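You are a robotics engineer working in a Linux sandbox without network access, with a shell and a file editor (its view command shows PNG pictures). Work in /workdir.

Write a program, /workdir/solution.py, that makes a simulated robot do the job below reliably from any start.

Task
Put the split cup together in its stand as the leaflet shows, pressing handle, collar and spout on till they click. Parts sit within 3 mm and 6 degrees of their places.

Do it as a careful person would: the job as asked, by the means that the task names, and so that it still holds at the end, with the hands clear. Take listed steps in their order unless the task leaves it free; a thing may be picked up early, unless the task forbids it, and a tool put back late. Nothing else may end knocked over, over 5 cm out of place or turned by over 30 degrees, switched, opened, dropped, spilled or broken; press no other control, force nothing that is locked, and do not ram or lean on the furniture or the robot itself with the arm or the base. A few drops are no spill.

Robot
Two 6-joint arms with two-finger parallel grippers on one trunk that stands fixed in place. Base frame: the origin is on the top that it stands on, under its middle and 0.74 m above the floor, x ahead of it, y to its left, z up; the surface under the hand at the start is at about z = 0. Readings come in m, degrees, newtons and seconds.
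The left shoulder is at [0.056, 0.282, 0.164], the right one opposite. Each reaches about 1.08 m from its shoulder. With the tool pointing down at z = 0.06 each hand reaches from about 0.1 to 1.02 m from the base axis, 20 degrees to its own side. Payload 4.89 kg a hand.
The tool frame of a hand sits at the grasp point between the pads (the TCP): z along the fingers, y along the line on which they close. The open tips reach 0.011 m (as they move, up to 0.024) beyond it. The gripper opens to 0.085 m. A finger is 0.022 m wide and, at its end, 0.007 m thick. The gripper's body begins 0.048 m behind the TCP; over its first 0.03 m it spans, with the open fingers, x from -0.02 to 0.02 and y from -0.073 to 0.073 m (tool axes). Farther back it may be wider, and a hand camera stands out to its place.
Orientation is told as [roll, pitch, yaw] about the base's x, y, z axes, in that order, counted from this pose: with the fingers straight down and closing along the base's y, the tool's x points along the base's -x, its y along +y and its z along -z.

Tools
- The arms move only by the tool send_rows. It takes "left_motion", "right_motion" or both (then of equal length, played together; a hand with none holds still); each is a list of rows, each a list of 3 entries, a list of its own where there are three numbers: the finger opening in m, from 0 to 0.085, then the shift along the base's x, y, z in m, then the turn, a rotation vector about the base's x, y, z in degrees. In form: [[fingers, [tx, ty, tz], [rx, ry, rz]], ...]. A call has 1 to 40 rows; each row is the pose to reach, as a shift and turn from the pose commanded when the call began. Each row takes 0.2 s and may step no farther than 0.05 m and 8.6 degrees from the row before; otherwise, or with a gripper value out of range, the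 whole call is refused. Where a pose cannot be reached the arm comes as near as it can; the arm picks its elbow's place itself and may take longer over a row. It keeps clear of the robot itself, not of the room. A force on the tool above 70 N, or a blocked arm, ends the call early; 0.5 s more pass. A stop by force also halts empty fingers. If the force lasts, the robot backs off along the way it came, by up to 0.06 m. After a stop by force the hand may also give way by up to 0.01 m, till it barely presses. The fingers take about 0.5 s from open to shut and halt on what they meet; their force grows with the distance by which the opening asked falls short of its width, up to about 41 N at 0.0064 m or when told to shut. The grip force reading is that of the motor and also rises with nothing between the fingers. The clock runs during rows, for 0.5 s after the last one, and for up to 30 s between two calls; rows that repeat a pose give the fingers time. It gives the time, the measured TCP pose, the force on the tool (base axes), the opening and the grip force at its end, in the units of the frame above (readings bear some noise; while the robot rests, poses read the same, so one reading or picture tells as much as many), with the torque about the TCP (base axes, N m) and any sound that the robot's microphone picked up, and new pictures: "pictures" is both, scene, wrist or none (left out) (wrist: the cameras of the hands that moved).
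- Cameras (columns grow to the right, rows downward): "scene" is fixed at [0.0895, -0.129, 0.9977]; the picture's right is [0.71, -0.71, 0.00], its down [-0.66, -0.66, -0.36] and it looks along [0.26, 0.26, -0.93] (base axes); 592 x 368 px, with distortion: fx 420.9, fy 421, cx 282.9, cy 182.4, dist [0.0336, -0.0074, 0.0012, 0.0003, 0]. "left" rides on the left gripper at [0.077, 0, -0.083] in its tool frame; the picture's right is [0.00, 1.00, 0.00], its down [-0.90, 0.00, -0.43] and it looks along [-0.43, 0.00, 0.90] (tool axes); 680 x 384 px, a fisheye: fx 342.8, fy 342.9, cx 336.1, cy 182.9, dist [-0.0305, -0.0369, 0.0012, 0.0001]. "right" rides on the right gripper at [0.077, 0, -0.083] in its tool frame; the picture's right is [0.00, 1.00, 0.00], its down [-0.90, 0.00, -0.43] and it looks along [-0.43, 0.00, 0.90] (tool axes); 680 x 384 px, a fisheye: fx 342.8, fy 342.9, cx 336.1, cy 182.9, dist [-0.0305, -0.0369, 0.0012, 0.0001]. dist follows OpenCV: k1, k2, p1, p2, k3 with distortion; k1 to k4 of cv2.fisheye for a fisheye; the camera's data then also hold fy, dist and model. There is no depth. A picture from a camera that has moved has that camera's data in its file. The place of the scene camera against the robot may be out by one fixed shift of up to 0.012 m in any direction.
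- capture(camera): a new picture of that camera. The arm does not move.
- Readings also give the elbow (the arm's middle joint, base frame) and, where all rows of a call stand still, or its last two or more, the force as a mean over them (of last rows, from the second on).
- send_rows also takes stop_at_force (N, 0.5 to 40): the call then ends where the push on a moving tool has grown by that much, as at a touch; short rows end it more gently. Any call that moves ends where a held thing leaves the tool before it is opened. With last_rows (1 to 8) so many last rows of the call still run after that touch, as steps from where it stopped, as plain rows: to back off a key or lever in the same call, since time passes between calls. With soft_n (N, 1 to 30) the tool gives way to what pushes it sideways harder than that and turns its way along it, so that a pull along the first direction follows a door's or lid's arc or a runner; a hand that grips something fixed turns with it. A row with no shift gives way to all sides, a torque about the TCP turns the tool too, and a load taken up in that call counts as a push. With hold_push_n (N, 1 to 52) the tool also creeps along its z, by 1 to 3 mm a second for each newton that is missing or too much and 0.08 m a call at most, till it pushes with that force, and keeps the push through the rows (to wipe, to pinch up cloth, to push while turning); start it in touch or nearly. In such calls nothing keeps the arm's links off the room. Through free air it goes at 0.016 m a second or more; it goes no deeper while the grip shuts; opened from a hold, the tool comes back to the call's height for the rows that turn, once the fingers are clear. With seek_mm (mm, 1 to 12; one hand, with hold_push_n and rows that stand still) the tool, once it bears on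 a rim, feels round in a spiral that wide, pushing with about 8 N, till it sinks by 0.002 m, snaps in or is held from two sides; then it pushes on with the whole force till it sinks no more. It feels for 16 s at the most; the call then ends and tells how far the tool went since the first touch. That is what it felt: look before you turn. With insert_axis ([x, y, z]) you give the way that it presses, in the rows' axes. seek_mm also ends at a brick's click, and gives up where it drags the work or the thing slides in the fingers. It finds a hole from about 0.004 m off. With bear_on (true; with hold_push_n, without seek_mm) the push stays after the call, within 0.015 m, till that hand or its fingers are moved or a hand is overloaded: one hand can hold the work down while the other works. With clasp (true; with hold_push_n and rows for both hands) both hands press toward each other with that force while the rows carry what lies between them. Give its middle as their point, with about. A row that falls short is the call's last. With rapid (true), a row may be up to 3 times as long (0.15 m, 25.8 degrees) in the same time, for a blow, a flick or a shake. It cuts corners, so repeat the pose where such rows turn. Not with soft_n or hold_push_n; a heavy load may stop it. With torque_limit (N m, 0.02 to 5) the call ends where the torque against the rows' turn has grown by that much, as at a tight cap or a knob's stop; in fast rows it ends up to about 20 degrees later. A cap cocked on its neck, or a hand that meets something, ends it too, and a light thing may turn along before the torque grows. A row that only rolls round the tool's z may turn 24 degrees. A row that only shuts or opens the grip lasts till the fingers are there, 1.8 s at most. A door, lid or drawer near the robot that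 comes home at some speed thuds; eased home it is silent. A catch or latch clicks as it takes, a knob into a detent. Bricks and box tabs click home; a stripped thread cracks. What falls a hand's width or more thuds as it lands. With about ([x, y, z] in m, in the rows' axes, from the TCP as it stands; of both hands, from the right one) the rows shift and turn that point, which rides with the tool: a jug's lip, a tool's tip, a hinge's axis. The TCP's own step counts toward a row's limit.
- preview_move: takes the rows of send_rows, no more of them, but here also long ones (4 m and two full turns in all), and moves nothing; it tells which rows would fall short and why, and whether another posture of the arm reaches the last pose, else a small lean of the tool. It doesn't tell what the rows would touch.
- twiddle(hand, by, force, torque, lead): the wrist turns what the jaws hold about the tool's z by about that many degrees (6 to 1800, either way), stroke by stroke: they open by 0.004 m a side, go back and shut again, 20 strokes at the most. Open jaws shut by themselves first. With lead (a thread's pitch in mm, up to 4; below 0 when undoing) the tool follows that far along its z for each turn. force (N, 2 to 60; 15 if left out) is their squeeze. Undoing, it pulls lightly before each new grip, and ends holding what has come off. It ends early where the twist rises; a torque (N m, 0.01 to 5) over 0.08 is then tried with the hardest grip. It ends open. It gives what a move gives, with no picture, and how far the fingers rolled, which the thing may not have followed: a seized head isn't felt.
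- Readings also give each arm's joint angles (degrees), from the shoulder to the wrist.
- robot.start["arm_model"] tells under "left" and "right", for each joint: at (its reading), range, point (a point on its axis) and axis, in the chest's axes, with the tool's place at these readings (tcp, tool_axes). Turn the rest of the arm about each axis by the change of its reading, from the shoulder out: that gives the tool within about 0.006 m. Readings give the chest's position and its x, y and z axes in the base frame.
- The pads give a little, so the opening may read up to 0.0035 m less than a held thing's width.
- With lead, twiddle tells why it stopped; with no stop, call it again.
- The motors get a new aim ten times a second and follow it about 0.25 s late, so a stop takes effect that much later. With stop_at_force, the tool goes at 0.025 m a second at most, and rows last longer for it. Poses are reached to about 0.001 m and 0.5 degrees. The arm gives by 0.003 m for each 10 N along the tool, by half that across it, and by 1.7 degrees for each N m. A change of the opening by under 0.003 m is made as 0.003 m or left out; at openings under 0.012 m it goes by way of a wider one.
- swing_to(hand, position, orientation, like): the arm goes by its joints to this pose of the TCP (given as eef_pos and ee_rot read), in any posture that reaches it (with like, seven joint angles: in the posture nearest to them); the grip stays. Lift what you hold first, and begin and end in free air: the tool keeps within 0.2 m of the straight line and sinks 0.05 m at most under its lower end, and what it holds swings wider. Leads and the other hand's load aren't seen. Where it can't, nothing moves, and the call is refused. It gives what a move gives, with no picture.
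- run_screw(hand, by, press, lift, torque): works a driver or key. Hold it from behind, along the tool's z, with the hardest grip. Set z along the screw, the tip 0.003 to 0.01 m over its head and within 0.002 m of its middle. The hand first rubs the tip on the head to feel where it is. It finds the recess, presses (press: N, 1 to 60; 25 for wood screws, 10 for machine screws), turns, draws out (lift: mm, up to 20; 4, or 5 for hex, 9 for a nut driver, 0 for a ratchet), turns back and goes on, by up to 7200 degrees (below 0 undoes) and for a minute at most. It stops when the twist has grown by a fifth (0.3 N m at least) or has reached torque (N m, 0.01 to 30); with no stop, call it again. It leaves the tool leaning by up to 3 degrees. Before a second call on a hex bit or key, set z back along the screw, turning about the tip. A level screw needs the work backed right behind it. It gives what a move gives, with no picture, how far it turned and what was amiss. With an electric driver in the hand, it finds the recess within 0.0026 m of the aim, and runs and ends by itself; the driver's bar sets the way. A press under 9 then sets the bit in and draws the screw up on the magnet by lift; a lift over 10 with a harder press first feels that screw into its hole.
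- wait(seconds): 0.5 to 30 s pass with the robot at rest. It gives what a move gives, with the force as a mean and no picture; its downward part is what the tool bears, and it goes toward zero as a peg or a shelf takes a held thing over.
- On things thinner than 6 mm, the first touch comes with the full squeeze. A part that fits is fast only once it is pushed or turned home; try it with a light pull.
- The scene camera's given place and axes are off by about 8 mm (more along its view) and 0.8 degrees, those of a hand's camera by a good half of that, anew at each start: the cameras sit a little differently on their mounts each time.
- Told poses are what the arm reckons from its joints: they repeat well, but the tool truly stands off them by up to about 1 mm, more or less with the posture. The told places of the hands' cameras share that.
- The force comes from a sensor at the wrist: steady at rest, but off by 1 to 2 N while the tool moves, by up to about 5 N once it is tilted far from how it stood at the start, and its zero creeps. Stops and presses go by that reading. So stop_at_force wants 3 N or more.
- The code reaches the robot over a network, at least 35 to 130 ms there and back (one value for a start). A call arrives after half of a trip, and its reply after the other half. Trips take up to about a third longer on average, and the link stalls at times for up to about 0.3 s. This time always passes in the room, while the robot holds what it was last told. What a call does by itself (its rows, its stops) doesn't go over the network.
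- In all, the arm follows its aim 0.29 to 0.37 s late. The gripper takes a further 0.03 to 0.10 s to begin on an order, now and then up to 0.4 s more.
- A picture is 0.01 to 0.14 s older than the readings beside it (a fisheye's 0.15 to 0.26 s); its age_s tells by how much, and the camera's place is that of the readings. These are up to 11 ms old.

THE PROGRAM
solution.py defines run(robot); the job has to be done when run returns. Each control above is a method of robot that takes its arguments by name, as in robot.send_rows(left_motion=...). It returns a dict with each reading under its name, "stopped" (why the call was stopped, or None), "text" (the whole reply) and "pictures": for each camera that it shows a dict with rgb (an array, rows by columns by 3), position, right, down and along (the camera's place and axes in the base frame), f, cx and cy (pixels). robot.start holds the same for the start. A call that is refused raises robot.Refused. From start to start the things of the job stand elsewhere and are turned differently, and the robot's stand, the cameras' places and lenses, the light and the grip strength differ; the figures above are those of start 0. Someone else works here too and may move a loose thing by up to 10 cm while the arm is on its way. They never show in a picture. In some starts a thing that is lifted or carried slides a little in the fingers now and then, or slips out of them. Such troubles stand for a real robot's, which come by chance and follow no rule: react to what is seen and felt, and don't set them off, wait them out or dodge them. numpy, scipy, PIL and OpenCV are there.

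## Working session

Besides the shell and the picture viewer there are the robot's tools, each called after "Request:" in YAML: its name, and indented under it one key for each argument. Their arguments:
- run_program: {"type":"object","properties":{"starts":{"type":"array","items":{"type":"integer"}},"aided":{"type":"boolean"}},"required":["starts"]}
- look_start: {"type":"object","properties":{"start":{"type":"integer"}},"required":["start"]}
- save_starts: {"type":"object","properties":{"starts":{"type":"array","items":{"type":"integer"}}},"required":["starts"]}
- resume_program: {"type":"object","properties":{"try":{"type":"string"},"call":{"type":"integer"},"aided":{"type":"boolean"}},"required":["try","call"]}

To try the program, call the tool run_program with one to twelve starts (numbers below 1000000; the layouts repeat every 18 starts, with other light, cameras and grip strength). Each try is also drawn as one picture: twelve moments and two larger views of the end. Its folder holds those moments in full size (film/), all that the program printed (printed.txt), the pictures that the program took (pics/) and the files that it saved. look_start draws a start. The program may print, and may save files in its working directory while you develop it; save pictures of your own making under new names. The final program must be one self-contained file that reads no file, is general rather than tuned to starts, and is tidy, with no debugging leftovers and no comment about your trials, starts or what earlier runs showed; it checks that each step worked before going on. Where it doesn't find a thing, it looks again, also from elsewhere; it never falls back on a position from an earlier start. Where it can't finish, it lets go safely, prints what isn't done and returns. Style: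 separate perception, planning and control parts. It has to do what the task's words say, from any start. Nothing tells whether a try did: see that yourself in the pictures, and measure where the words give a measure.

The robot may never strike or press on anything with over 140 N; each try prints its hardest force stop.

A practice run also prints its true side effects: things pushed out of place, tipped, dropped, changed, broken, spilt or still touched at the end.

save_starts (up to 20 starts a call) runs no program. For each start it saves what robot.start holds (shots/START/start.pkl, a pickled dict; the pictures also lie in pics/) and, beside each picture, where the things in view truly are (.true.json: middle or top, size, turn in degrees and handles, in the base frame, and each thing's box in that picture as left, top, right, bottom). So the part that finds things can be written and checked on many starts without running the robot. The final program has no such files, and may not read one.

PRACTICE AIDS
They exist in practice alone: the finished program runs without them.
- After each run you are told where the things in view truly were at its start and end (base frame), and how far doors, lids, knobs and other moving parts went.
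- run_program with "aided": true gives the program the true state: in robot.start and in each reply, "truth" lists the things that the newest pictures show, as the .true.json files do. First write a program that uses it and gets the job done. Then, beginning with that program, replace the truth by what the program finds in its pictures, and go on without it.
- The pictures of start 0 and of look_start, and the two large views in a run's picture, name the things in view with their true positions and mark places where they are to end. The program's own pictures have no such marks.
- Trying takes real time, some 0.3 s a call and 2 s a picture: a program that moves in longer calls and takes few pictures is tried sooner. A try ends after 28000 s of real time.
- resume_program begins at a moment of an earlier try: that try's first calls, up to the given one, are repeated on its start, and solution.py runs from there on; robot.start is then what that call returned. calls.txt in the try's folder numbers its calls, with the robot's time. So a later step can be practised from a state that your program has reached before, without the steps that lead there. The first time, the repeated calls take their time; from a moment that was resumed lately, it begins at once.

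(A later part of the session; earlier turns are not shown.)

```bash
cd /workdir && cat src/30_search.py src/40_scene.py src/50_arm.py
```

```text
# ======================================================================================
# Perception, part 2: finding a part anywhere in the pictures
# ======================================================================================

def hue_of(colour):
    return "neutral" if colour in NEUTRAL else colour


def covered(view, solids_and_poses):
    """A mask of the pixels that these solids cover, hollows included."""
    mask = np.zeros(view.lit.shape, np.uint8)
    for solid, pose in solids_and_poses:
        local = carry(inverse(view.pose) @ pose, np.vstack([solid.hull.corners, solid.hull.points]))
        local = local[local[:, 2] > 10 * MM]
        if len(local) > 2:
            cv2.fillConvexPoly(mask, cv2.convexHull(np.round(view.camera.pixels(local)).astype(np.int32)), 1)
    return cv2.dilate(mask, np.ones((3, 3), np.uint8)) > 0


def unexplained(view, colour, known, inside):
    """Where the picture has this colour within the working area, less the grippers and the known things."""
    solids = [(solid, body.seen_in(view)) for body in (*known, *view.grippers) for solid in body.shape.solids
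              if hue_of(solid.colour) in (hue_of(colour), "black")]
    height, width = view.lit.shape
    coarse = np.stack(np.meshgrid(np.arange(2, width, 4), np.arange(2, height, 4)), -1)
    rays = view.rays(coarse)
    area = inside(view.on_level(rays, 0.01)) | inside(view.on_level(rays, 0.1))
    area = cv2.resize(area.astype(np.uint8), (width, height), interpolation=cv2.INTER_NEAREST)
    match = likeness(cv2.GaussianBlur(view.rgb, (0, 0), 0.8), colour)
    return (match * area * view.lit * ~covered(view, solids)).astype(np.float32)


def seeds(view, match, shape, most=5):
    """Rays to the densest patches of a colour map, at the size that the shape would have."""
    size = view.camera.focal[0] * shape.radius / view.eye[2]
    dense = cv2.GaussianBlur(cv2.medianBlur(match, 3), (0, 0), 0.5 * size)
    rays = []
    while len(rays) < most and dense.max() > 0.04:
        spot = cv2.minMaxLoc(dense)[3]
        rays.append(view.rays(spot))
        cv2.circle(dense, spot, int(1.5 * size), 0, -1)
    return rays


class Window:
    """A small pinhole picture of a colour map round a spot, in which a shape's outline is slid about."""
    CELLS = 22

    def __init__(self, view, match, spot, shape, known):
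        self.view, self.shape, self.spot = view, shape, spot
        ray, cell = unit(spot - view.eye), 1.2 * shape.radius / np.linalg.norm(spot - view.eye) / self.CELLS
        right = unit(np.cross(ray, view.pose[:3, 1]))
        u, v = np.meshgrid(*2 * [np.arange(-2 * self.CELLS, 2 * self.CELLS + 1) * cell])
        rays = unit(ray + u[..., None] * right + v[..., None] * np.cross(ray, right))
        self.match = sample(match, view.pixels(view.eye + rays))
        self.rays = rays[self.CELLS:-self.CELLS, self.CELLS:-self.CELLS]
        self.open_to = view.cast(self.rays.reshape(-1, 3), known)[0] + 15 * MM

    def slide(self, attitude):
        """The best score of the outline in this attitude, and the ray on which it is reached."""
        placed = [(self.shape, centred(self.shape, attitude, self.spot))]
        depth, _, colour, _ = cast(self.view.eye, self.rays.reshape(-1, 3), placed)
        whole, inner = (mask.reshape(self.rays.shape[:2]).astype(np.float32)
                        for mask in (colour == self.shape.colour, (colour == self.shape.colour) & (depth < self.open_to)))
        rim = cv2.dilate(whole, np.ones((7, 7), np.uint8)) - whole
        scores = cv2.matchTemplate(self.match, (inner - rim) / max(inner.sum(), 1), cv2.TM_CCORR)
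        _, score, _, (column, row) = cv2.minMaxLoc(scores)
        return score * inner.sum() ** 0.15 / self.CELLS ** 0.3, self.rays[row, column]


def centred(shape, attitude, spot):
    """The shape's pose in this attitude with its middle on the spot."""
    return moved(attitude, spot - carry(attitude, shape.middle))


def resting_guesses(view, kind, known, inside):
    """Scored rough poses of a part at rest, from how well its outline covers the picture's patches of its colour."""
    shape = SHAPES[kind]
    match = unexplained(view, shape.colour, known, inside)
    for ray, (rest, period) in itertools.product(seeds(view, match, shape), RESTS[kind]):
        attitudes, height = [turn(Z, yaw) @ rest for yaw in range(0, period, 15)], carry(rest, shape.middle)[2]
        window = Window(view, match, view.on_level(ray, height), shape, [])
        score, nearer = max(map(window.slide, attitudes[::2]), key=lambda slid: slid[0])
        if score > 0.2:
            slid = list(map(Window(view, match, view.on_level(nearer, height), shape, []).slide, attitudes))
            for k, (score, best) in enumerate(slid):
                if score >= max(0.3, slid[k - 1][0], slid[(k + 1) % len(slid)][0]):
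                    yield score, centred(shape, attitudes[k], view.on_level(best, height))


def crossing(views, rays):
    """Where two rays come nearest to each other, and by how much they miss."""
    lengths = np.linalg.lstsq(np.column_stack([rays[0], -rays[1]]), views[1].eye - views[0].eye, rcond=None)[0]
    ends = [view.eye + length * ray for view, length, ray in zip(views, lengths, rays)]
    return np.mean(ends, 0), np.linalg.norm(ends[0] - ends[1])


def tumbled_guesses(views, kind, known, inside):
    """Scored rough poses of a part that may lie anyhow, from two pictures."""
    shape, count = SHAPES[kind], 110
    attitudes = [turn(Z, 137.5 * k) @ turn(Y, np.arccos(1 - (2 * k + 1) / count) / DEG) @ turn(Z, spin)
                 for k in range(count) for spin in range(0, RESTS[kind][0][1], 20)]
    matches = [unexplained(view, shape.colour, known, inside) for view in views]
    for rays in itertools.product(*[seeds(view, match, shape, 3) for view, match in zip(views, matches)]):
        spot, miss = crossing(views, rays)
        if miss < 0.6 * shape.radius and -0.02 < spot[2] < 0.18:
            for some in (attitudes[::7], attitudes):
                windows, found = [Window(view, match, spot, shape, known) for view, match in zip(views, matches)], []
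                for attitude in some:
                    scores, best = zip(*[window.slide(attitude) for window in windows])
                    middle, miss = crossing(views, best)
                    found.append((np.mean(scores) - miss / shape.radius, middle, attitude))
                score, spot, _ = max(found, key=lambda guess: guess[0])
                if score < 0.15:
                    break
            else:
                yield from ((score, centred(shape, attitude, middle)) for score, middle, attitude in found if score > 0.15)


def agreement(views, body, others):
    """For each colour of the body that is in sight, how well the pictures have it there."""
    matches = defaultdict(list)
    for view in views:
        points = carry(body.seen_in(view), body.shape.flesh)
        pixels = view.pixels(points)[None]
        _, _, colour, owner = view.cast(unit(points - view.eye), [body, *others, *view.grippers])
        seen = (owner == 0) & (sample(view.lit, pixels, cv2.INTER_NEAREST)[0] > 0)
        for name in set(colour[seen]):
            matches[name].extend(likeness(sample(view.rgb, pixels)[0, seen & (colour == name)], name))
    return {name: np.mean(values) for name, values in matches.items() if len(values) >= 8}


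def shows(view, body, others):
    return agreement([view], body, others).get(body.shape.colour, 0) > 0.5


def merit(views, body, others):
    """How well a fitted body's edges and colours agree with the pictures."""
    return body.support * body.evidence ** 0.25 * (1 + min(agreement(views, body, others).values(), default=0))


def same_place(a, b, shape):
    return np.linalg.norm(carry(a, shape.corners) - carry(b, shape.corners), axis=1).max() < 0.3 * shape.radius


def search(kind, views, known, inside, tumbled=False):
    """The part of this kind that the pictures bear out best, or None. The first picture that shows one decides."""
    shape = SHAPES[kind]
    tries, spread = (30, (12, 12, 8, 8)) if tumbled else (6, (6, 10, 10, 4))
    for first in [views[:2]] if tumbled else [[view] for view in views]:
        guesses = tumbled_guesses(first, kind, known, inside) if tumbled else resting_guesses(*first, kind, known, inside)
        tried, fitted = [], []
        for _, pose in sorted(guesses, key=lambda guess: -guess[0]):
            if len(tried) < tries and not any(same_place(pose, other, shape) for other in tried):
                tried.append(pose)
                body = Body(kind, pose).expect_resting(*spread)
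                fit(first, [body], known, COARSE)
                if body.support > 0.35 and len(views) > 1:
                    fit(views, [body], known, FINE)
                if body.support > 0.45 and body.evidence > 30 and inside(body.middle):
                    fitted.append(body)
        if fitted:
            return max(fitted, key=lambda body: merit(views, body, known))
    return None


def calibrate(views, stand, inside):
    """Fits the stand and the cameras' mounts to pictures from several sides."""
    cameras = list({id(view.camera): view.camera for view in views}.values())
    traces = []
    for view in views:
        alone = search("stand", [view], [], inside)
        if alone is not None and np.all(np.array(apart(alone.pose, stand.pose)) < (0.04, 10)):
            traces += [replace(edges, body=stand) for edges in fit([view], [alone], reaches=(2,))]
    stand.pose = pose_of([*stand.pose[:2, 3], BOARD_THICKNESS + STAND_HEIGHT]) @ turn(Z, heading(stand.pose[:3, 0]))
    stand.expect_resting(0.1, 5, 20, 0.5)
    for camera in cameras:
        camera.expect((0.4, 0.4, 0.4, 3, 3, 3))
    for tolerance in (40, 20, 10, 5, 3):
        adjust(traces, [stand, *cameras], tolerance)
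    used = [edges.view for edges in traces]
    fit(used, [stand], reaches=SETTLED, loose=cameras + [view.sway.expect(SWAY) for view in used])


# ======================================================================================
# Perception, part 3: what is known of the scene
# ======================================================================================

KIT = ("cup", "collar", "handle", "spout", "lid", "long divider", "medium divider", "medium divider",
       "short divider", "short divider")


def swaying(views, scale=2):
    return [view.sway.expect(scale * np.array(SWAY)) for view in views]


def best_start(kind, hand, poses, views, others, spread, frame):
    """Fits a part from each of the poses and returns the pose that the pictures bear out best. The first is favoured."""
    trials = [Body(kind, pose, hand).expect(spread, frame) for pose in poses]
    for trial in trials:
        fit(views, [trial], others, COARSE)
    merits = [merit(views, trial, others) for trial in trials]
    merits[0] *= 1.1
    return trials[int(np.argmax(merits))].pose


class Scene:
    """The stand and what is fixed with it, the loose parts, the fitted ones and the one in a hand."""

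    def __init__(self):
        self.stand = self.held = self.last_seen = None
        self.fixtures, self.loose, self.fitted = [], [], []

    def bodies(self, without=None):
        return [body for body in (*self.fixtures, *self.loose, *self.fitted) if body is not without]

    def in_sight(self, *without):
        """All that can hide something in a picture."""
        return [body for body in (*self.bodies(), self.held) if body not in (None, *without) and body.kind != "room"]

    def load(self, hand):
        return self.held if self.held and self.held.hand == hand else None

    def mate(self, kind):
        return next(body for body in (self.stand, *self.fitted) if body.kind == kind)

    def inside(self, points):
        """Whether points lie over the part of the table where the kit can be."""
        if self.stand is None:
            return (points[..., 0] > 0.05) & (points[..., 0] < 0.65) & (np.abs(points[..., 1]) < 0.6)
        local = carry(inverse(self.stand.pose), points)
        return (np.abs(local[..., 0] - 0.03) < 0.58) & (local[..., 1] > -0.4) & (local[..., 1] < 0.21)

    def anchor(self, stand):
        self.stand, self.last_seen = stand.expect(None), stand.middle
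        self.fixtures = [stand, Body("board", stand.pose), Body("room", stand.pose)]

    def missing(self):
        known = Counter(body.kind for body in (*self.loose, *self.fitted, self.held) if body)
        return list((Counter(KIT) - known).elements())

    def find_missing(self, views, tumbled=False):
        for kind in self.missing():
            part = search(kind, views, self.in_sight(), self.inside, tumbled)
            if part is not None:
                part.views = [view for view in views if shows(view, part, self.in_sight())]
                self.loose.append(part)

    def forget(self, part, where):
        self.loose, self.fitted = ([body for body in group if body is not part] for group in (self.loose, self.fitted))
        self.held, self.last_seen = None if part is self.held else self.held, where

    def track(self, part, view):
        """Brings a part at rest up to date from a new picture. Returns whether the picture bears it out."""
        others = self.in_sight(part, self.held)
        trial = Body(part.kind, part.pose).expect_resting(1.5, 2, 2.5, 1)
        fit([view], [trial], others, FINE)
        if trial.support < 0.4 or not shows(view, trial, others):
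            return False
        earlier = [old for old in part.views[-3:] if shows(old, trial, others)]
        part.pose, part.views = trial.pose, earlier + [view]
        fit(part.views, [part.expect_resting(2, 3, 3, 1.5)], others, FINE, swaying(earlier, 1))
        return True

    def gauge_held(self, views, mate=None, afresh=False):
        """Measures the held part, and the part that takes it, against the stand. Returns whether it was seen.

        Afresh, it also tries the poses into which the part may have slid in the fingers.
        """
        held, spread, pads = self.held, (1.5, 4, 1.5, 3, 1, 3), shift(z=15 * MM)
        if afresh:
            slid = [shift(z=drop * MM) @ pads @ turn(Y, angle) @ inverse(pads) @ held.pose
                    for drop in (0, 7) for angle in (0, -9, 9, -20, 20, -33, 33)]
            held.pose = best_start(held.kind, held.hand, slid, views, self.in_sight(held), spread, pads)
        bodies = [held.expect(spread, pads)] + ([self.stand] if mate else [])
        if mate not in (None, self.stand):
            bodies.append(mate.expect_resting(0.15, 1.2, 1, 0.3, mate.seat))
        fit(views, bodies, self.in_sight(*bodies), COARSE, swaying(views) if mate else [])
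        return held.support > 0.4 and held.evidence > 15

    def gauge_placed(self, part, views, heights):
        """Measures a part that was let go over its seat, at about one of these heights. Returns whether it was seen."""
        starts = [moved(part.seat, height * Z) for height in heights]
        part.pose = best_start(part.kind, None, starts, views, self.in_sight(part), (2, 2, 2, 1.5, 1.5, 4), pose_of(part.middle))
        others = self.in_sight(part, self.stand)
        fit(views, [part.expect_resting(2, 2, 1.5, 4), self.stand], others, FINE, swaying(views))
        return part.support > 0.3 and part.evidence > 15 and agreement(views, part, others).get(part.shape.colour, 0) > 0.3


# ======================================================================================
# Planning, part 1: the arms' kinematics and bulk
# ======================================================================================

HANDS = ("left", "right")
OTHER = {"left": "right", "right": "left"}
WIDE = 0.085


class Arm:
    """One arm, built from the model that the robot tells. Its links are chains of balls."""

    def __init__(self, model, chest):
        self.real = [k for k, axis in enumerate(model["axis"]) if np.any(axis)]
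        self.at = np.array(model["at"])[self.real]
        self.low, self.high = np.array(model["range"])[self.real].T + [[5], [-5]]
        self.points = carry(chest, np.array(model["point"])[self.real])
        self.axes = unit(np.array(model["axis"])[self.real]) @ chest[:3, :3].T
        self.tool_at = chest @ pose_of(model["tcp"], Rotation.from_matrix(np.transpose(model["tool_axes"])).as_matrix())
        self.screws = np.zeros((6, 4, 4))
        self.screws[:, :3, :3] = np.cross(self.axes[:, None], np.eye(3)).transpose(0, 2, 1)
        self.screws[:, :3, 3] = -np.cross(self.axes, self.points)
        self.link, self.centres, self.radii = self.bulk()

    def bulk(self):
        base, shoulder, elbow, wrist, roll, _ = self.points
        out, pitch, hand = unit(shoulder - base), unit(roll - wrist), self.tool_at[:3, 2]
        cross = roll + self.axes[4] * (self.axes[4] @ (self.tool_at[:3, 3] - roll))
        upper_end = elbow + out * (out @ (shoulder - elbow))
        chains = [
            (0, base - 0.13 * Z, base, 0.078), (1, base, base + 0.17 * out, 0.08), (1, shoulder, upper_end, 0.05),
            (1, elbow, upper_end + 0.02 * out, 0.068), (2, elbow, wrist, 0.045), (2, wrist - 0.035 * pitch, wrist, 0.048),
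            (3, wrist, roll, 0.045), (3, roll - 0.3 * (cross - roll), roll, 0.048), (4, roll, cross, 0.045),
            (4, cross - 0.03 * hand, cross, 0.048), (5, cross, cross + 0.08 * hand, 0.043)]
        balls = [(link, centre, radius) for link, start, end, radius in chains
                 for centre in np.linspace(start, end, int(np.linalg.norm(end - start) / (0.6 * radius)) + 2)]
        hand_balls = [((0, 0, -0.125), 0.048), ((0.08, 0, -0.1), 0.028), ((-0.04, 0, -0.1), 0.03),
                      *[((0, side * y, z), radius) for side in (-1, 1)
                        for y, z, radius in ((0.045, -0.07, 0.04), (0.04, -0.03, 0.035), (0.025, 0.005, 0.03))]]
        balls += [(6, carry(self.tool_at, centre), radius) for centre, radius in hand_balls]
        return (np.array(column) for column in zip(*balls))

    def frames(self, joints):
        """How each link has moved from the posture in which the model was told."""
        angles = ((joints - self.at) * DEG)[:, None, None]
        steps = np.eye(4) + np.sin(angles) * self.screws + (1 - np.cos(angles)) * (self.screws @ self.screws)
        return np.array(list(itertools.accumulate(steps, np.matmul)))

    def tool(self, joints):
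        return self.frames(joints)[5] @ self.tool_at

    def balls(self, joints):
        frames = self.frames(joints)[np.minimum(self.link, 5)]
        return np.einsum("nij,nj->ni", frames[:, :3, :3], self.centres) + frames[:, :3, 3]

    def first_guess(self, pose):
        """The starting posture, swung toward the pose and with the hand rolled as it asks."""
        joints = self.at.copy()
        here, there = (carry(p, -0.24 * Z) - self.points[0] for p in (self.tool_at, pose))
        aside = (self.points[4] - self.points[0]) @ self.axes[1]
        slant = [np.arcsin(np.clip(aside / np.hypot(*v[:2]), -1, 1)) / DEG for v in (here, there)]
        joints[0] += wrap(heading(there) - slant[1] - heading(here) + slant[0]) * self.axes[0, 2]
        axes = self.tool(joints)[:3, :3].T @ pose[:3, :3]
        roll = np.arctan2(axes[1, 0] - axes[0, 1], axes[0, 0] + axes[1, 1]) / DEG
        joints[5] += roll * np.sign(self.axes[5] @ self.tool_at[:3, 2])
        return joints

    def solve(self, pose, near=None):
        """Joint angles that reach the pose, continuing from near if given; None if there are none."""
        joints = self.first_guess(pose) if near is None else near.copy()
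        for _ in range(25):
            frames = self.frames(joints)
            tool = frames[5] @ self.tool_at
            error = np.r_[pose[:3, 3] - tool[:3, 3], 0.15 * np.cross(tool[:3, :3].T, pose[:3, :3].T).sum(0)]
            if np.linalg.norm(error) < 0.05 * MM:
                if near is None:
                    joints[5] = wrap(joints[5])
                return joints if np.all((joints > self.low) & (joints < self.high)) and 15 < joints[4] < 165 else None
            axes = np.einsum("nij,nj->ni", frames[:, :3, :3], self.axes)
            points = np.einsum("nij,nj->ni", frames[:, :3, :3], self.points) + frames[:, :3, 3]
            jacobian = np.hstack([np.cross(axes, tool[:3, 3] - points), 0.3 * axes]).T
            step = jacobian.T @ np.linalg.solve(jacobian @ jacobian.T + 1e-4 * np.eye(6), error) / DEG
            joints += step * min(1, 25 / np.abs(step).max())
        return None

    def folds_into_itself(self, centres):
        inner, outer = self.link <= 1, self.link >= 3
        gaps = cdist(centres[inner], centres[outer]) - self.radii[inner, None] - self.radii[outer]
        forearm, hand = self.link == 2, self.link == 6
        return gaps.min() < 0 or (cdist(centres[forearm], centres[hand]) - self.radii[forearm, None] - self.radii[hand]).min() < 0
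```

```bash
cd /workdir && cat src/55_grasps.py src/60_planner.py
```

```text
# ======================================================================================
# Planning, part 2: the leaflet's steps, and the ways to hold and press each part
# ======================================================================================

@dataclass
class Step:
    kind: str
    mate: str               # what takes the part
    seats: list             # where it may end in the mate's frame; all of them look the same
    entry: float            # the height over its seat at which it first meets what takes it
    let_go: float = 0.0     # the height from which it slides home by itself
    clicks: bool = False


def groove(kind, offset):
    """A divider's step. It fits either way round and either way up."""
    flips = (np.eye(4), shift(z=75 * MM) @ turn(X, 180))
    seats = [shift(0, offset * MM, 4 * MM) @ turn(Z, yaw) @ flip for yaw in (0, 180) for flip in flips]
    return Step(kind, "cup", seats, 76 * MM, let_go=20 * MM)


def any_yaw(height):
    return [shift(z=height * MM) @ turn(Z, yaw) for yaw in range(0, 360, 30)]


LEAFLET = [
    Step("cup", "stand", [np.eye(4)], 20 * MM),
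    groove("long divider", 0),
    groove("medium divider", 13), groove("medium divider", -13),
    groove("short divider", 26), groove("short divider", -26),
    Step("handle", "cup", [shift(56 * MM, 0, 36 * MM)], 24 * MM, clicks=True),
    Step("collar", "cup", any_yaw(72), 8 * MM, clicks=True),
    Step("spout", "cup", [shift(-56.3 * MM, 0, 36 * MM)], 28 * MM, clicks=True),
    Step("lid", "collar", any_yaw(9), 7 * MM),
]


@dataclass(eq=False)
class Grasp:
    pose: np.ndarray        # the tool in the part's frame
    width: float
    opening: float
    cost: float = 0.0


ALL_ROUND = range(0, 360, 15)


def pinches(point, across, approach, width, depths, leans=(0,), cost=0.0, spare=9):
    """Grasps at a point, in mm, with the tips this far beyond it. The camera may be on either side."""
    grasps = []
    for depth, lean, side in itertools.product(depths, leans, (1, -1)):
        along, closing = turn(across, lean)[:3, :3] @ unit(approach), side * unit(across)
        origin = np.array(point) * MM + along * (depth * MM - fingertip(width * MM))
        pose = pose_of(origin, np.column_stack([np.cross(closing, along), closing, along]))
        grasps.append(Grasp(pose, width * MM, min((width + spare) * MM, WIDE), cost + (depths[0] - depth) / 20))
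    return grasps


def radial(angle):
    return turn(Z, angle)[:3, 0]


def grasps_of(kind):
    """Batches of grasps; those that hold the part best cost least."""
    fan = (0, -15, 15, -30, 30, -45, 45)
    if kind == "cup":
        for side in (1, -1):
            yield pinches((0, side * 40.9, 70), Y, -Z, 4.7, [10], fan)
        for x, width in ((57, 20), (-57, 16)):
            yield pinches((x, 0, 46), Y, -Z, width, [7], ALL_ROUND, 0.5)
        yield pinches((-57, 0, 46), Z, X, 28, [7], ALL_ROUND, 0.5)
        yield pinches((57, 0, 30.3), Z, X, 59.5, [7], ALL_ROUND, 0.5)
        yield pinches((56, 0, 10), Y, Z, 6, [8], fan, 0.5)
    elif kind == "handle":
        for z in (-3, -10):
            yield pinches((44.45, 0, z), X, -Z, 14.5, [6, 3, 0, -2.5], ALL_ROUND, abs(z) / 40)
            yield pinches((44.45, 0, z), Y, -Z, 17.2, [5], ALL_ROUND, 0.1)
        for x in (21, 15, 27):
            yield pinches((x, 0, 29), Z, X, 10, [6, 3, 0, -2.5], ALL_ROUND, abs(x - 21) / 40)
            yield pinches((x, 0, 29), Y, -Z, 18, [6], ALL_ROUND, 0.1)
    elif kind == "collar":
        for angle in range(0, 360, 30):
            yield pinches(40.4 * radial(angle) + 12 * Z, radial(angle), -Z, 15, [3.5], fan[:3])
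            yield pinches(40.4 * radial(angle) + 8 * Z, radial(angle), Z, 15, [6], fan[:3], 0.2)
            yield pinches(41 * radial(angle) + 8 * Z, Z, -radial(angle), 16, [6], fan[:5], 0.5)
    elif kind == "spout":
        for side in (1, -1):
            yield pinches((2, side * 14.9, 62.5), (-0.204, side * 0.979, 0), -Z, 3, [3.2], fan[:3])
        yield pinches((0, 0, 36), X, Y, 14, [6, 3, 0], ALL_ROUND, 0.5)
        yield pinches((0, 0, 36), Y, X, 15.4, [6, 3, 0], ALL_ROUND, 0.5)
    elif kind == "lid":
        for angle in range(0, 180, 30):
            yield pinches((0, 0, 28), radial(angle), -Z, 23.4, [10, 5], ALL_ROUND, spare=14)
            yield pinches((0, 0, 8.5), radial(angle), Z, 78.2, [5, 2], fan[:3], 0.5)
        for angle in range(0, 360, 30):
            yield pinches(29 * radial(angle) + 5 * Z, Z, -radial(angle), 10, [6], cost=0.5)
    else:
        length = 2 * SHAPES[kind].high[0] / MM
        for side in (1, -1):
            yield pinches((0, 0, 37.5 + side * 29.5), Y, -side * Z, 3, [8], fan)
            yield pinches((side * (length / 2 - 8), 0, 37.5), Y, -side * X, 3, [8], fan, 0.3)
            for across, width in ((X, length), (Z, 75)):
                for aside in (0, 15, -15):
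                    yield pinches(37.5 * Z + aside * np.cross(across, Y), across, side * Y, width, [2.2],
                                  cost=0.5 + abs(aside) / 100, spare=14)


def clear_of_part(kind, grasp):
    gripper = gripper_shape(grasp.opening)
    return SHAPES[kind].clearance(carry(grasp.pose, gripper.skin), np.zeros(len(gripper.skin)), 2 * MM) > 1.5 * MM


@functools.lru_cache(maxsize=None)
def usable_grasps(kind):
    return [grasp for batch in grasps_of(kind) for grasp in batch if clear_of_part(kind, grasp)]


def presses_of(kind):
    """Ways to set the fingertips on top of a seated part."""
    if kind == "collar":
        return [press for angle in range(0, 180, 30) for press in pinches((0, 0, 16), radial(angle), -Z, 72, [0], spare=0)]
    if kind == "spout":
        return pinches((4, 0, 67.3), Y, -Z, 21, [0], spare=0)
    top = (3.5, 0, 34) if kind == "handle" else (0, 0, SHAPES[kind].high[2] / MM)
    return [] if kind == "cup" else [press for across in (X, Y) for press in pinches(top, across, -Z, 0, [0], spare=0)]


# ======================================================================================
# Planning, part 3: postures, routes, grasps and viewpoints that keep clear of things
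# ======================================================================================

STANDOFF, LIFT, HOVER, CRUISE = 50 * MM, 45 * MM, 6 * MM, 0.13
HORIZON, MOST_LEAN = 15 * MM, 65


def backed_off(tool, distance=STANDOFF):
    return tool @ shift(z=-distance)


def raised(pose, height):
    return moved(pose, height * Z)


def lean_of(tool):
    return angle_between(tool[:3, 2], -Z)


def camera_pose(target, azimuth, slant, distance, offset=0):
    """A camera that sees the target along a line this far from the vertical, offset degrees toward the fingers."""
    level = turn(Z, azimuth)
    sight = (level @ turn(Y, -slant))[:3, :3] @ -Z
    axes = (level @ turn(Y, offset - slant))[:3, :3] @ np.column_stack([Y, X, -Z])
    return pose_of(target - distance * sight, axes)


def hand_bodies(tool, gap, load=None):
    """A gripper at this pose and what it holds, as bodies in the base frame."""
    return [Body("gripper", tool, shape=gripper_shape(gap))] + ([Body(load.kind, tool @ load.pose)] if load else [])


def clearances(movers, bodies, horizon=HORIZON):
    """For each body, how far the movers are from it, if that is under the horizon."""
    least = np.full(len(bodies), horizon)
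    for mover, (k, body) in itertools.product(movers, enumerate(bodies)):
        local, shape = inverse(body.pose) @ mover.pose, mover.shape
        if body.shape.clearance(carry(local, [shape.middle]), np.array([shape.radius]), horizon) < horizon:
            least[k] = body.shape.clearance(carry(local, shape.skin), np.zeros(len(shape.skin)), least[k])
    return least


@dataclass
class Handover:
    """The giver holds the part at this pose, and the other hand takes it with this grasp."""
    pose: np.ndarray
    grasp: Grasp


class Planner:
    def __init__(self, driver, scene, cameras):
        self.driver, self.scene, self.cameras, self.arms = driver, scene, cameras, driver.arms

    # ---- postures ----

    def arms_are_apart(self, hand, joints, other_joints, close=False):
        """Whether the two arms keep off each other. If close, the grippers are left to a finer test."""
        arm, other = self.arms[hand], self.arms[OTHER[hand]]
        gaps = cdist(arm.balls(joints), other.balls(other_joints)) - arm.radii[:, None] - other.radii
        return gaps[~(close & (arm.link == 6)[:, None] & (other.link == 6))].min() > 12 * MM

    def arm_is_clear(self, hand, joints, bodies):
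        """Whether the links keep off the bodies and each other."""
        arm = self.arms[hand]
        centres, links = arm.balls(joints), (arm.link > 0) & (arm.link < 6)
        return not arm.folds_into_itself(centres) and all(
            body.shape.clearance(carry(inverse(body.pose), centres[links]), arm.radii[links], MM) > 0 for body in bodies)

    def posture(self, hand, tool, gap, bodies, margin, near=None):
        """Joint angles that put the tool there with the margin all round the gripper, or None."""
        joints = self.arms[hand].solve(tool, near)
        if (joints is None or not self.arm_is_clear(hand, joints, bodies)
                or np.any(clearances(hand_bodies(tool, gap), bodies, 2 * margin) < margin)):
            return None
        return joints

    def parking(self, hand):
        """A posture in front of the arm's own shoulder."""
        arm = self.arms[hand]
        return arm.solve(pose_of((arm.points[0, 0] + 0.36, 0.68 * arm.points[0, 1], 0.27), np.diag([-1, 1, -1])))

    # ---- grasps ----

    def can_grasp(self, hand, grasp, pose, bodies, lift=LIFT):
        """Whether the hand can come to this grasp of a part so placed, and raise it or lower it there."""
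        tool = pose @ grasp.pose
        joints = self.posture(hand, tool, grasp.opening, bodies, 1.2 * MM) if lean_of(tool) < MOST_LEAN else None
        return joints is not None and all(
            self.posture(hand, there, grasp.opening, bodies, 1.2 * MM, joints) is not None
            for there in (backed_off(tool), backed_off(tool, STANDOFF / 3), raised(tool, lift), raised(tool, lift / 3)))

    def awkwardness(self, hand, tool):
        """A cost for a leaning tool, a long reach and a wrist that is rolled far round."""
        to_base = (self.arms[hand].points[0] - tool[:3, 3]) * [1, 1, 0]
        return (lean_of(tool) / 45) ** 2 + 3 * np.linalg.norm(to_base) + (angle_between(tool[:3, 0], to_base) / 180) ** 2

    def options(self, hands, grasps, poses):
        """Tuples of cost, hand, grasp and pose for holding a part at one of the poses, cheapest first."""
        return sorted(((grasp.cost + self.awkwardness(hand, pose @ grasp.pose), hand, grasp, pose)
                       for hand, grasp, pose in itertools.product(hands, grasps, poses)
                       if lean_of(pose @ grasp.pose) < MOST_LEAN), key=lambda option: option[0])

    def can_fit(self, hand, grasp, step, seat, bodies):
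        return self.can_grasp(hand, grasp, raised(seat, step.let_go), bodies, step.entry - step.let_go + 15 * MM)

    def seat_for(self, hand, grasp, step, seats, bodies, pose):
        """The best of the seats to which the hand can bring the part from this pose with this grasp, or None."""
        options = sorted(self.options([hand], [grasp], seats), key=lambda o: o[0] + apart(o[3], pose)[1] / 120)
        return next((seat for *_, seat in options if self.can_fit(hand, grasp, step, seat, bodies)), None)

    def choose_grasp(self, part, step, seats, spurned):
        """The hand and grasp that can fit the part or, failing that, pass it to the other hand. None if there is none."""
        bodies = self.scene.bodies(part)
        picks = [(cost + spurned[hand, grasp], hand, grasp)
                 for cost, hand, grasp, _ in self.options(HANDS, usable_grasps(part.kind), [part.pose])]
        picks.sort(key=lambda pick: pick[0])
        can_pick = functools.lru_cache(maxsize=None)(lambda hand, grasp: self.can_grasp(hand, grasp, part.pose, bodies))
        direct = [(cost + onward + apart(part.pose, seat)[1] / 120, hand, grasp, seat) for cost, hand, grasp in picks
                  for onward, _, _, seat in self.options([hand], [grasp], seats)]
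        for _, hand, grasp, seat in sorted(direct, key=lambda option: option[0]):
            if can_pick(hand, grasp) and self.can_fit(hand, grasp, step, seat, bodies):
                return hand, grasp
        feasible = ((hand, grasp) for _, hand, grasp in picks if can_pick(hand, grasp))
        return next(((hand, grasp) for hand, grasp in itertools.islice(feasible, 12)
                     if next(self.handovers(hand, grasp, part.kind, step, seats, bodies), None)), None)

    def handovers(self, giver, hold, kind, step, seats, bodies):
        """Yields ways for the other hand to take the part in mid-air with a grasp that can fit it."""
        taker = OTHER[giver]
        giving = [Body("gripper", pose, shape=gripper_shape(gap))
                  for pose, gap in ((hold.pose, hold.width), (hold.pose, hold.opening), (backed_off(hold.pose, 15 * MM), hold.opening))]
        tried = set()
        for _, _, grasp, seat in self.options([taker], usable_grasps(kind), seats):
            taking = [body for back in (0, 15 * MM) for body in hand_bodies(backed_off(grasp.pose, back), grasp.opening)]
            if (grasp in tried or angle_between(grasp.pose[:3, 2], hold.pose[:3, 2]) < 55
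                    or clearances(taking, giving).min() < 6 * MM or not self.can_fit(taker, grasp, step, seat, bodies)):
                continue
            tried.add(grasp)
            for pose in self.meetings(giver, hold, grasp):
                tools = {giver: pose @ hold.pose, taker: pose @ grasp.pose}
                joints = {hand: self.posture(hand, tools[hand], WIDE, bodies, 20 * MM) for hand in HANDS}
                if (all(joints[hand] is not None and self.arms[hand].solve(backed_off(tools[hand]), joints[hand]) is not None
                        for hand in HANDS) and self.arms_are_apart(giver, joints[giver], joints[taker], close=True)):
                    yield Handover(pose, grasp)
                    break

    def meetings(self, giver, hold, grasp):
        """Poses of a part high over the board at which each hand comes to it from its own side."""
        ways = hold.pose[:3, 2], grasp.pose[:3, 2]
        across = unit(ways[0] - ways[1])
        onward = ways[0] + ways[1] + 0.05 * np.cross(across, hold.pose[:3, 1])
        sideways = -np.sign(self.arms[giver].points[0, 1]) * Y
        axes = Rotation.align_vectors([sideways, -Z], [across, unit(onward)], weights=[np.inf, 1])[0].as_matrix()
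        for pitch, roll, x, yaw in itertools.product((-20, -50, 10), (0, 20, -20), (0.36, 0.44), (0, 25, -25)):
            yield shift(x, 0, 0.26) @ turn(Z, yaw) @ turn(Y, pitch) @ turn(X, roll) @ pose_of(axes=axes)

    # ---- routes ----

    def climb(self, hand, joints, gap, load, height):
        """Postures that raise the tool till all that it carries is above the height; None if it can't."""
        arm = self.arms[hand]
        tool, path = arm.tool(joints), [joints]
        rise = height - min(carry(body.pose, body.shape.corners)[:, 2].min() for body in hand_bodies(tool, gap, load))
        for level in np.linspace(0, rise, int(rise / (15 * MM)) + 2)[1:] if rise > 0 else ():
            path.append(arm.solve(raised(tool, level), path[-1]))
            if path[-1] is None:
                return None
        return path

    @staticmethod
    def swing(postures):
        """Close-set postures on straight lines in joint space through these."""
        path = []
        for a, b in zip(postures, postures[1:]):
            count = int(np.abs(b - a) @ [0.7, 0.7, 0.6, 0.3, 0.3, 0.15] / 1.5) + 1
            path += [a + (b - a) * (k + 1) / count for k in range(count)]
        return path

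    def route(self, hand, goal):
        """Tool poses on a clear way to the goal posture, over the top of things; None if there is none."""
        driver, arm, other = self.driver, self.arms[hand], OTHER[hand]
        start, other_joints = driver.joints(hand), driver.joints(other)
        gap, load = max(driver.gap(hand), driver.opening[hand]), self.scene.load(hand)
        bodies = self.scene.bodies() + hand_bodies(driver.tool(other), driver.gap(other), self.scene.load(other))

        def room(joints):
            return clearances(hand_bodies(arm.tool(joints), gap, load), bodies)

        def links_clear(joints):
            return self.arm_is_clear(hand, joints, bodies) and self.arms_are_apart(hand, joints, other_joints, close=True)

        if room(goal).min() < 0 or not links_clear(goal):
            return None
        margins = np.minimum(room(start), room(goal))
        margins, grace = np.minimum(0.7 * margins, margins - MM), 0 if links_clear(start) else 5
        distance, angle = apart(arm.tool(start), arm.tool(goal))
        heights = (0,) * int(distance < 0.04 and angle < 20) + (CRUISE, CRUISE + 0.04, CRUISE + 0.1)
        behind = [arm.solve(backed_off(arm.tool(joints), 0.08), joints) for joints in (start, goal)]
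        behind = [joints for joints in behind if joints is not None]
        for via, height in itertools.product(([], behind, [self.parking(hand)]), heights):
            up, down = (self.climb(hand, joints, gap, load, height) for joints in (start, goal))
            if up and down:
                path = up[1:] + self.swing([up[-1], *via, down[-1]]) + down[-2::-1]
                if all(np.all(room(joints) >= margins) and (k < grace or links_clear(joints)) for k, joints in enumerate(path)):
                    return [arm.tool(joints) for joints in path]
        return None

    # ---- viewpoints ----

    def lookout(self, hand, target, azimuth, slant, distance, offset=0):
        """A clear posture for such a look at the target, or None."""
        tool = camera_pose(target, azimuth, slant, distance, offset) @ inverse(self.cameras[hand].pose)
        return self.posture(hand, tool, WIDE, self.scene.bodies(), 20 * MM)

    def watching(self, hand, tools, gap, shape, pose):
        """Postures from which the hand sees a part that the other hand works on at these tool poses, best first."""
        worker, now = OTHER[hand], self.driver.joints(hand)
        working = [joints for joints in (self.arms[worker].solve(tool) for tool in tools) if joints is not None]
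        points = carry(pose, shape.flesh[:60])
        target, first_eye = points.mean(0), (tools[0] @ self.cameras[worker].pose)[:3, 3]
        placed = [(shape, pose), (gripper_shape(gap), tools[0]), *[(body.shape, body.pose) for body in self.scene.bodies()]]

        def worth(joints):
            camera = self.arms[hand].tool(joints) @ self.cameras[hand].pose
            eye = camera[:3, 3]
            if angle_between(camera[:3, 2], target - eye) > 20:
                return -1
            seen = np.mean(cast(eye, unit(points - eye), placed)[3] == 0)
            crossing = abs(np.sin((heading(eye - target) - heading(first_eye - target)) * DEG))
            return (seen * (0.4 + 0.6 * min(crossing, 0.8)) * (0.25 / np.linalg.norm(eye - target)) ** 0.5
                    - np.abs(joints - now).sum() / 3000 + 0.1 * (joints is now))

        ahead = heading(target - self.arms[hand].points[0])
        options = [self.lookout(hand, target, ahead + swing, slant, distance, 6)
                   for swing in range(-100, 101, 20) for slant in (45, 60) for distance in (0.24, 0.3)]
        options = [joints for joints in options + [now] if joints is not None
                   and all(self.arms_are_apart(hand, joints, other) for other in working)]
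        return sorted(options, key=worth, reverse=True)
```

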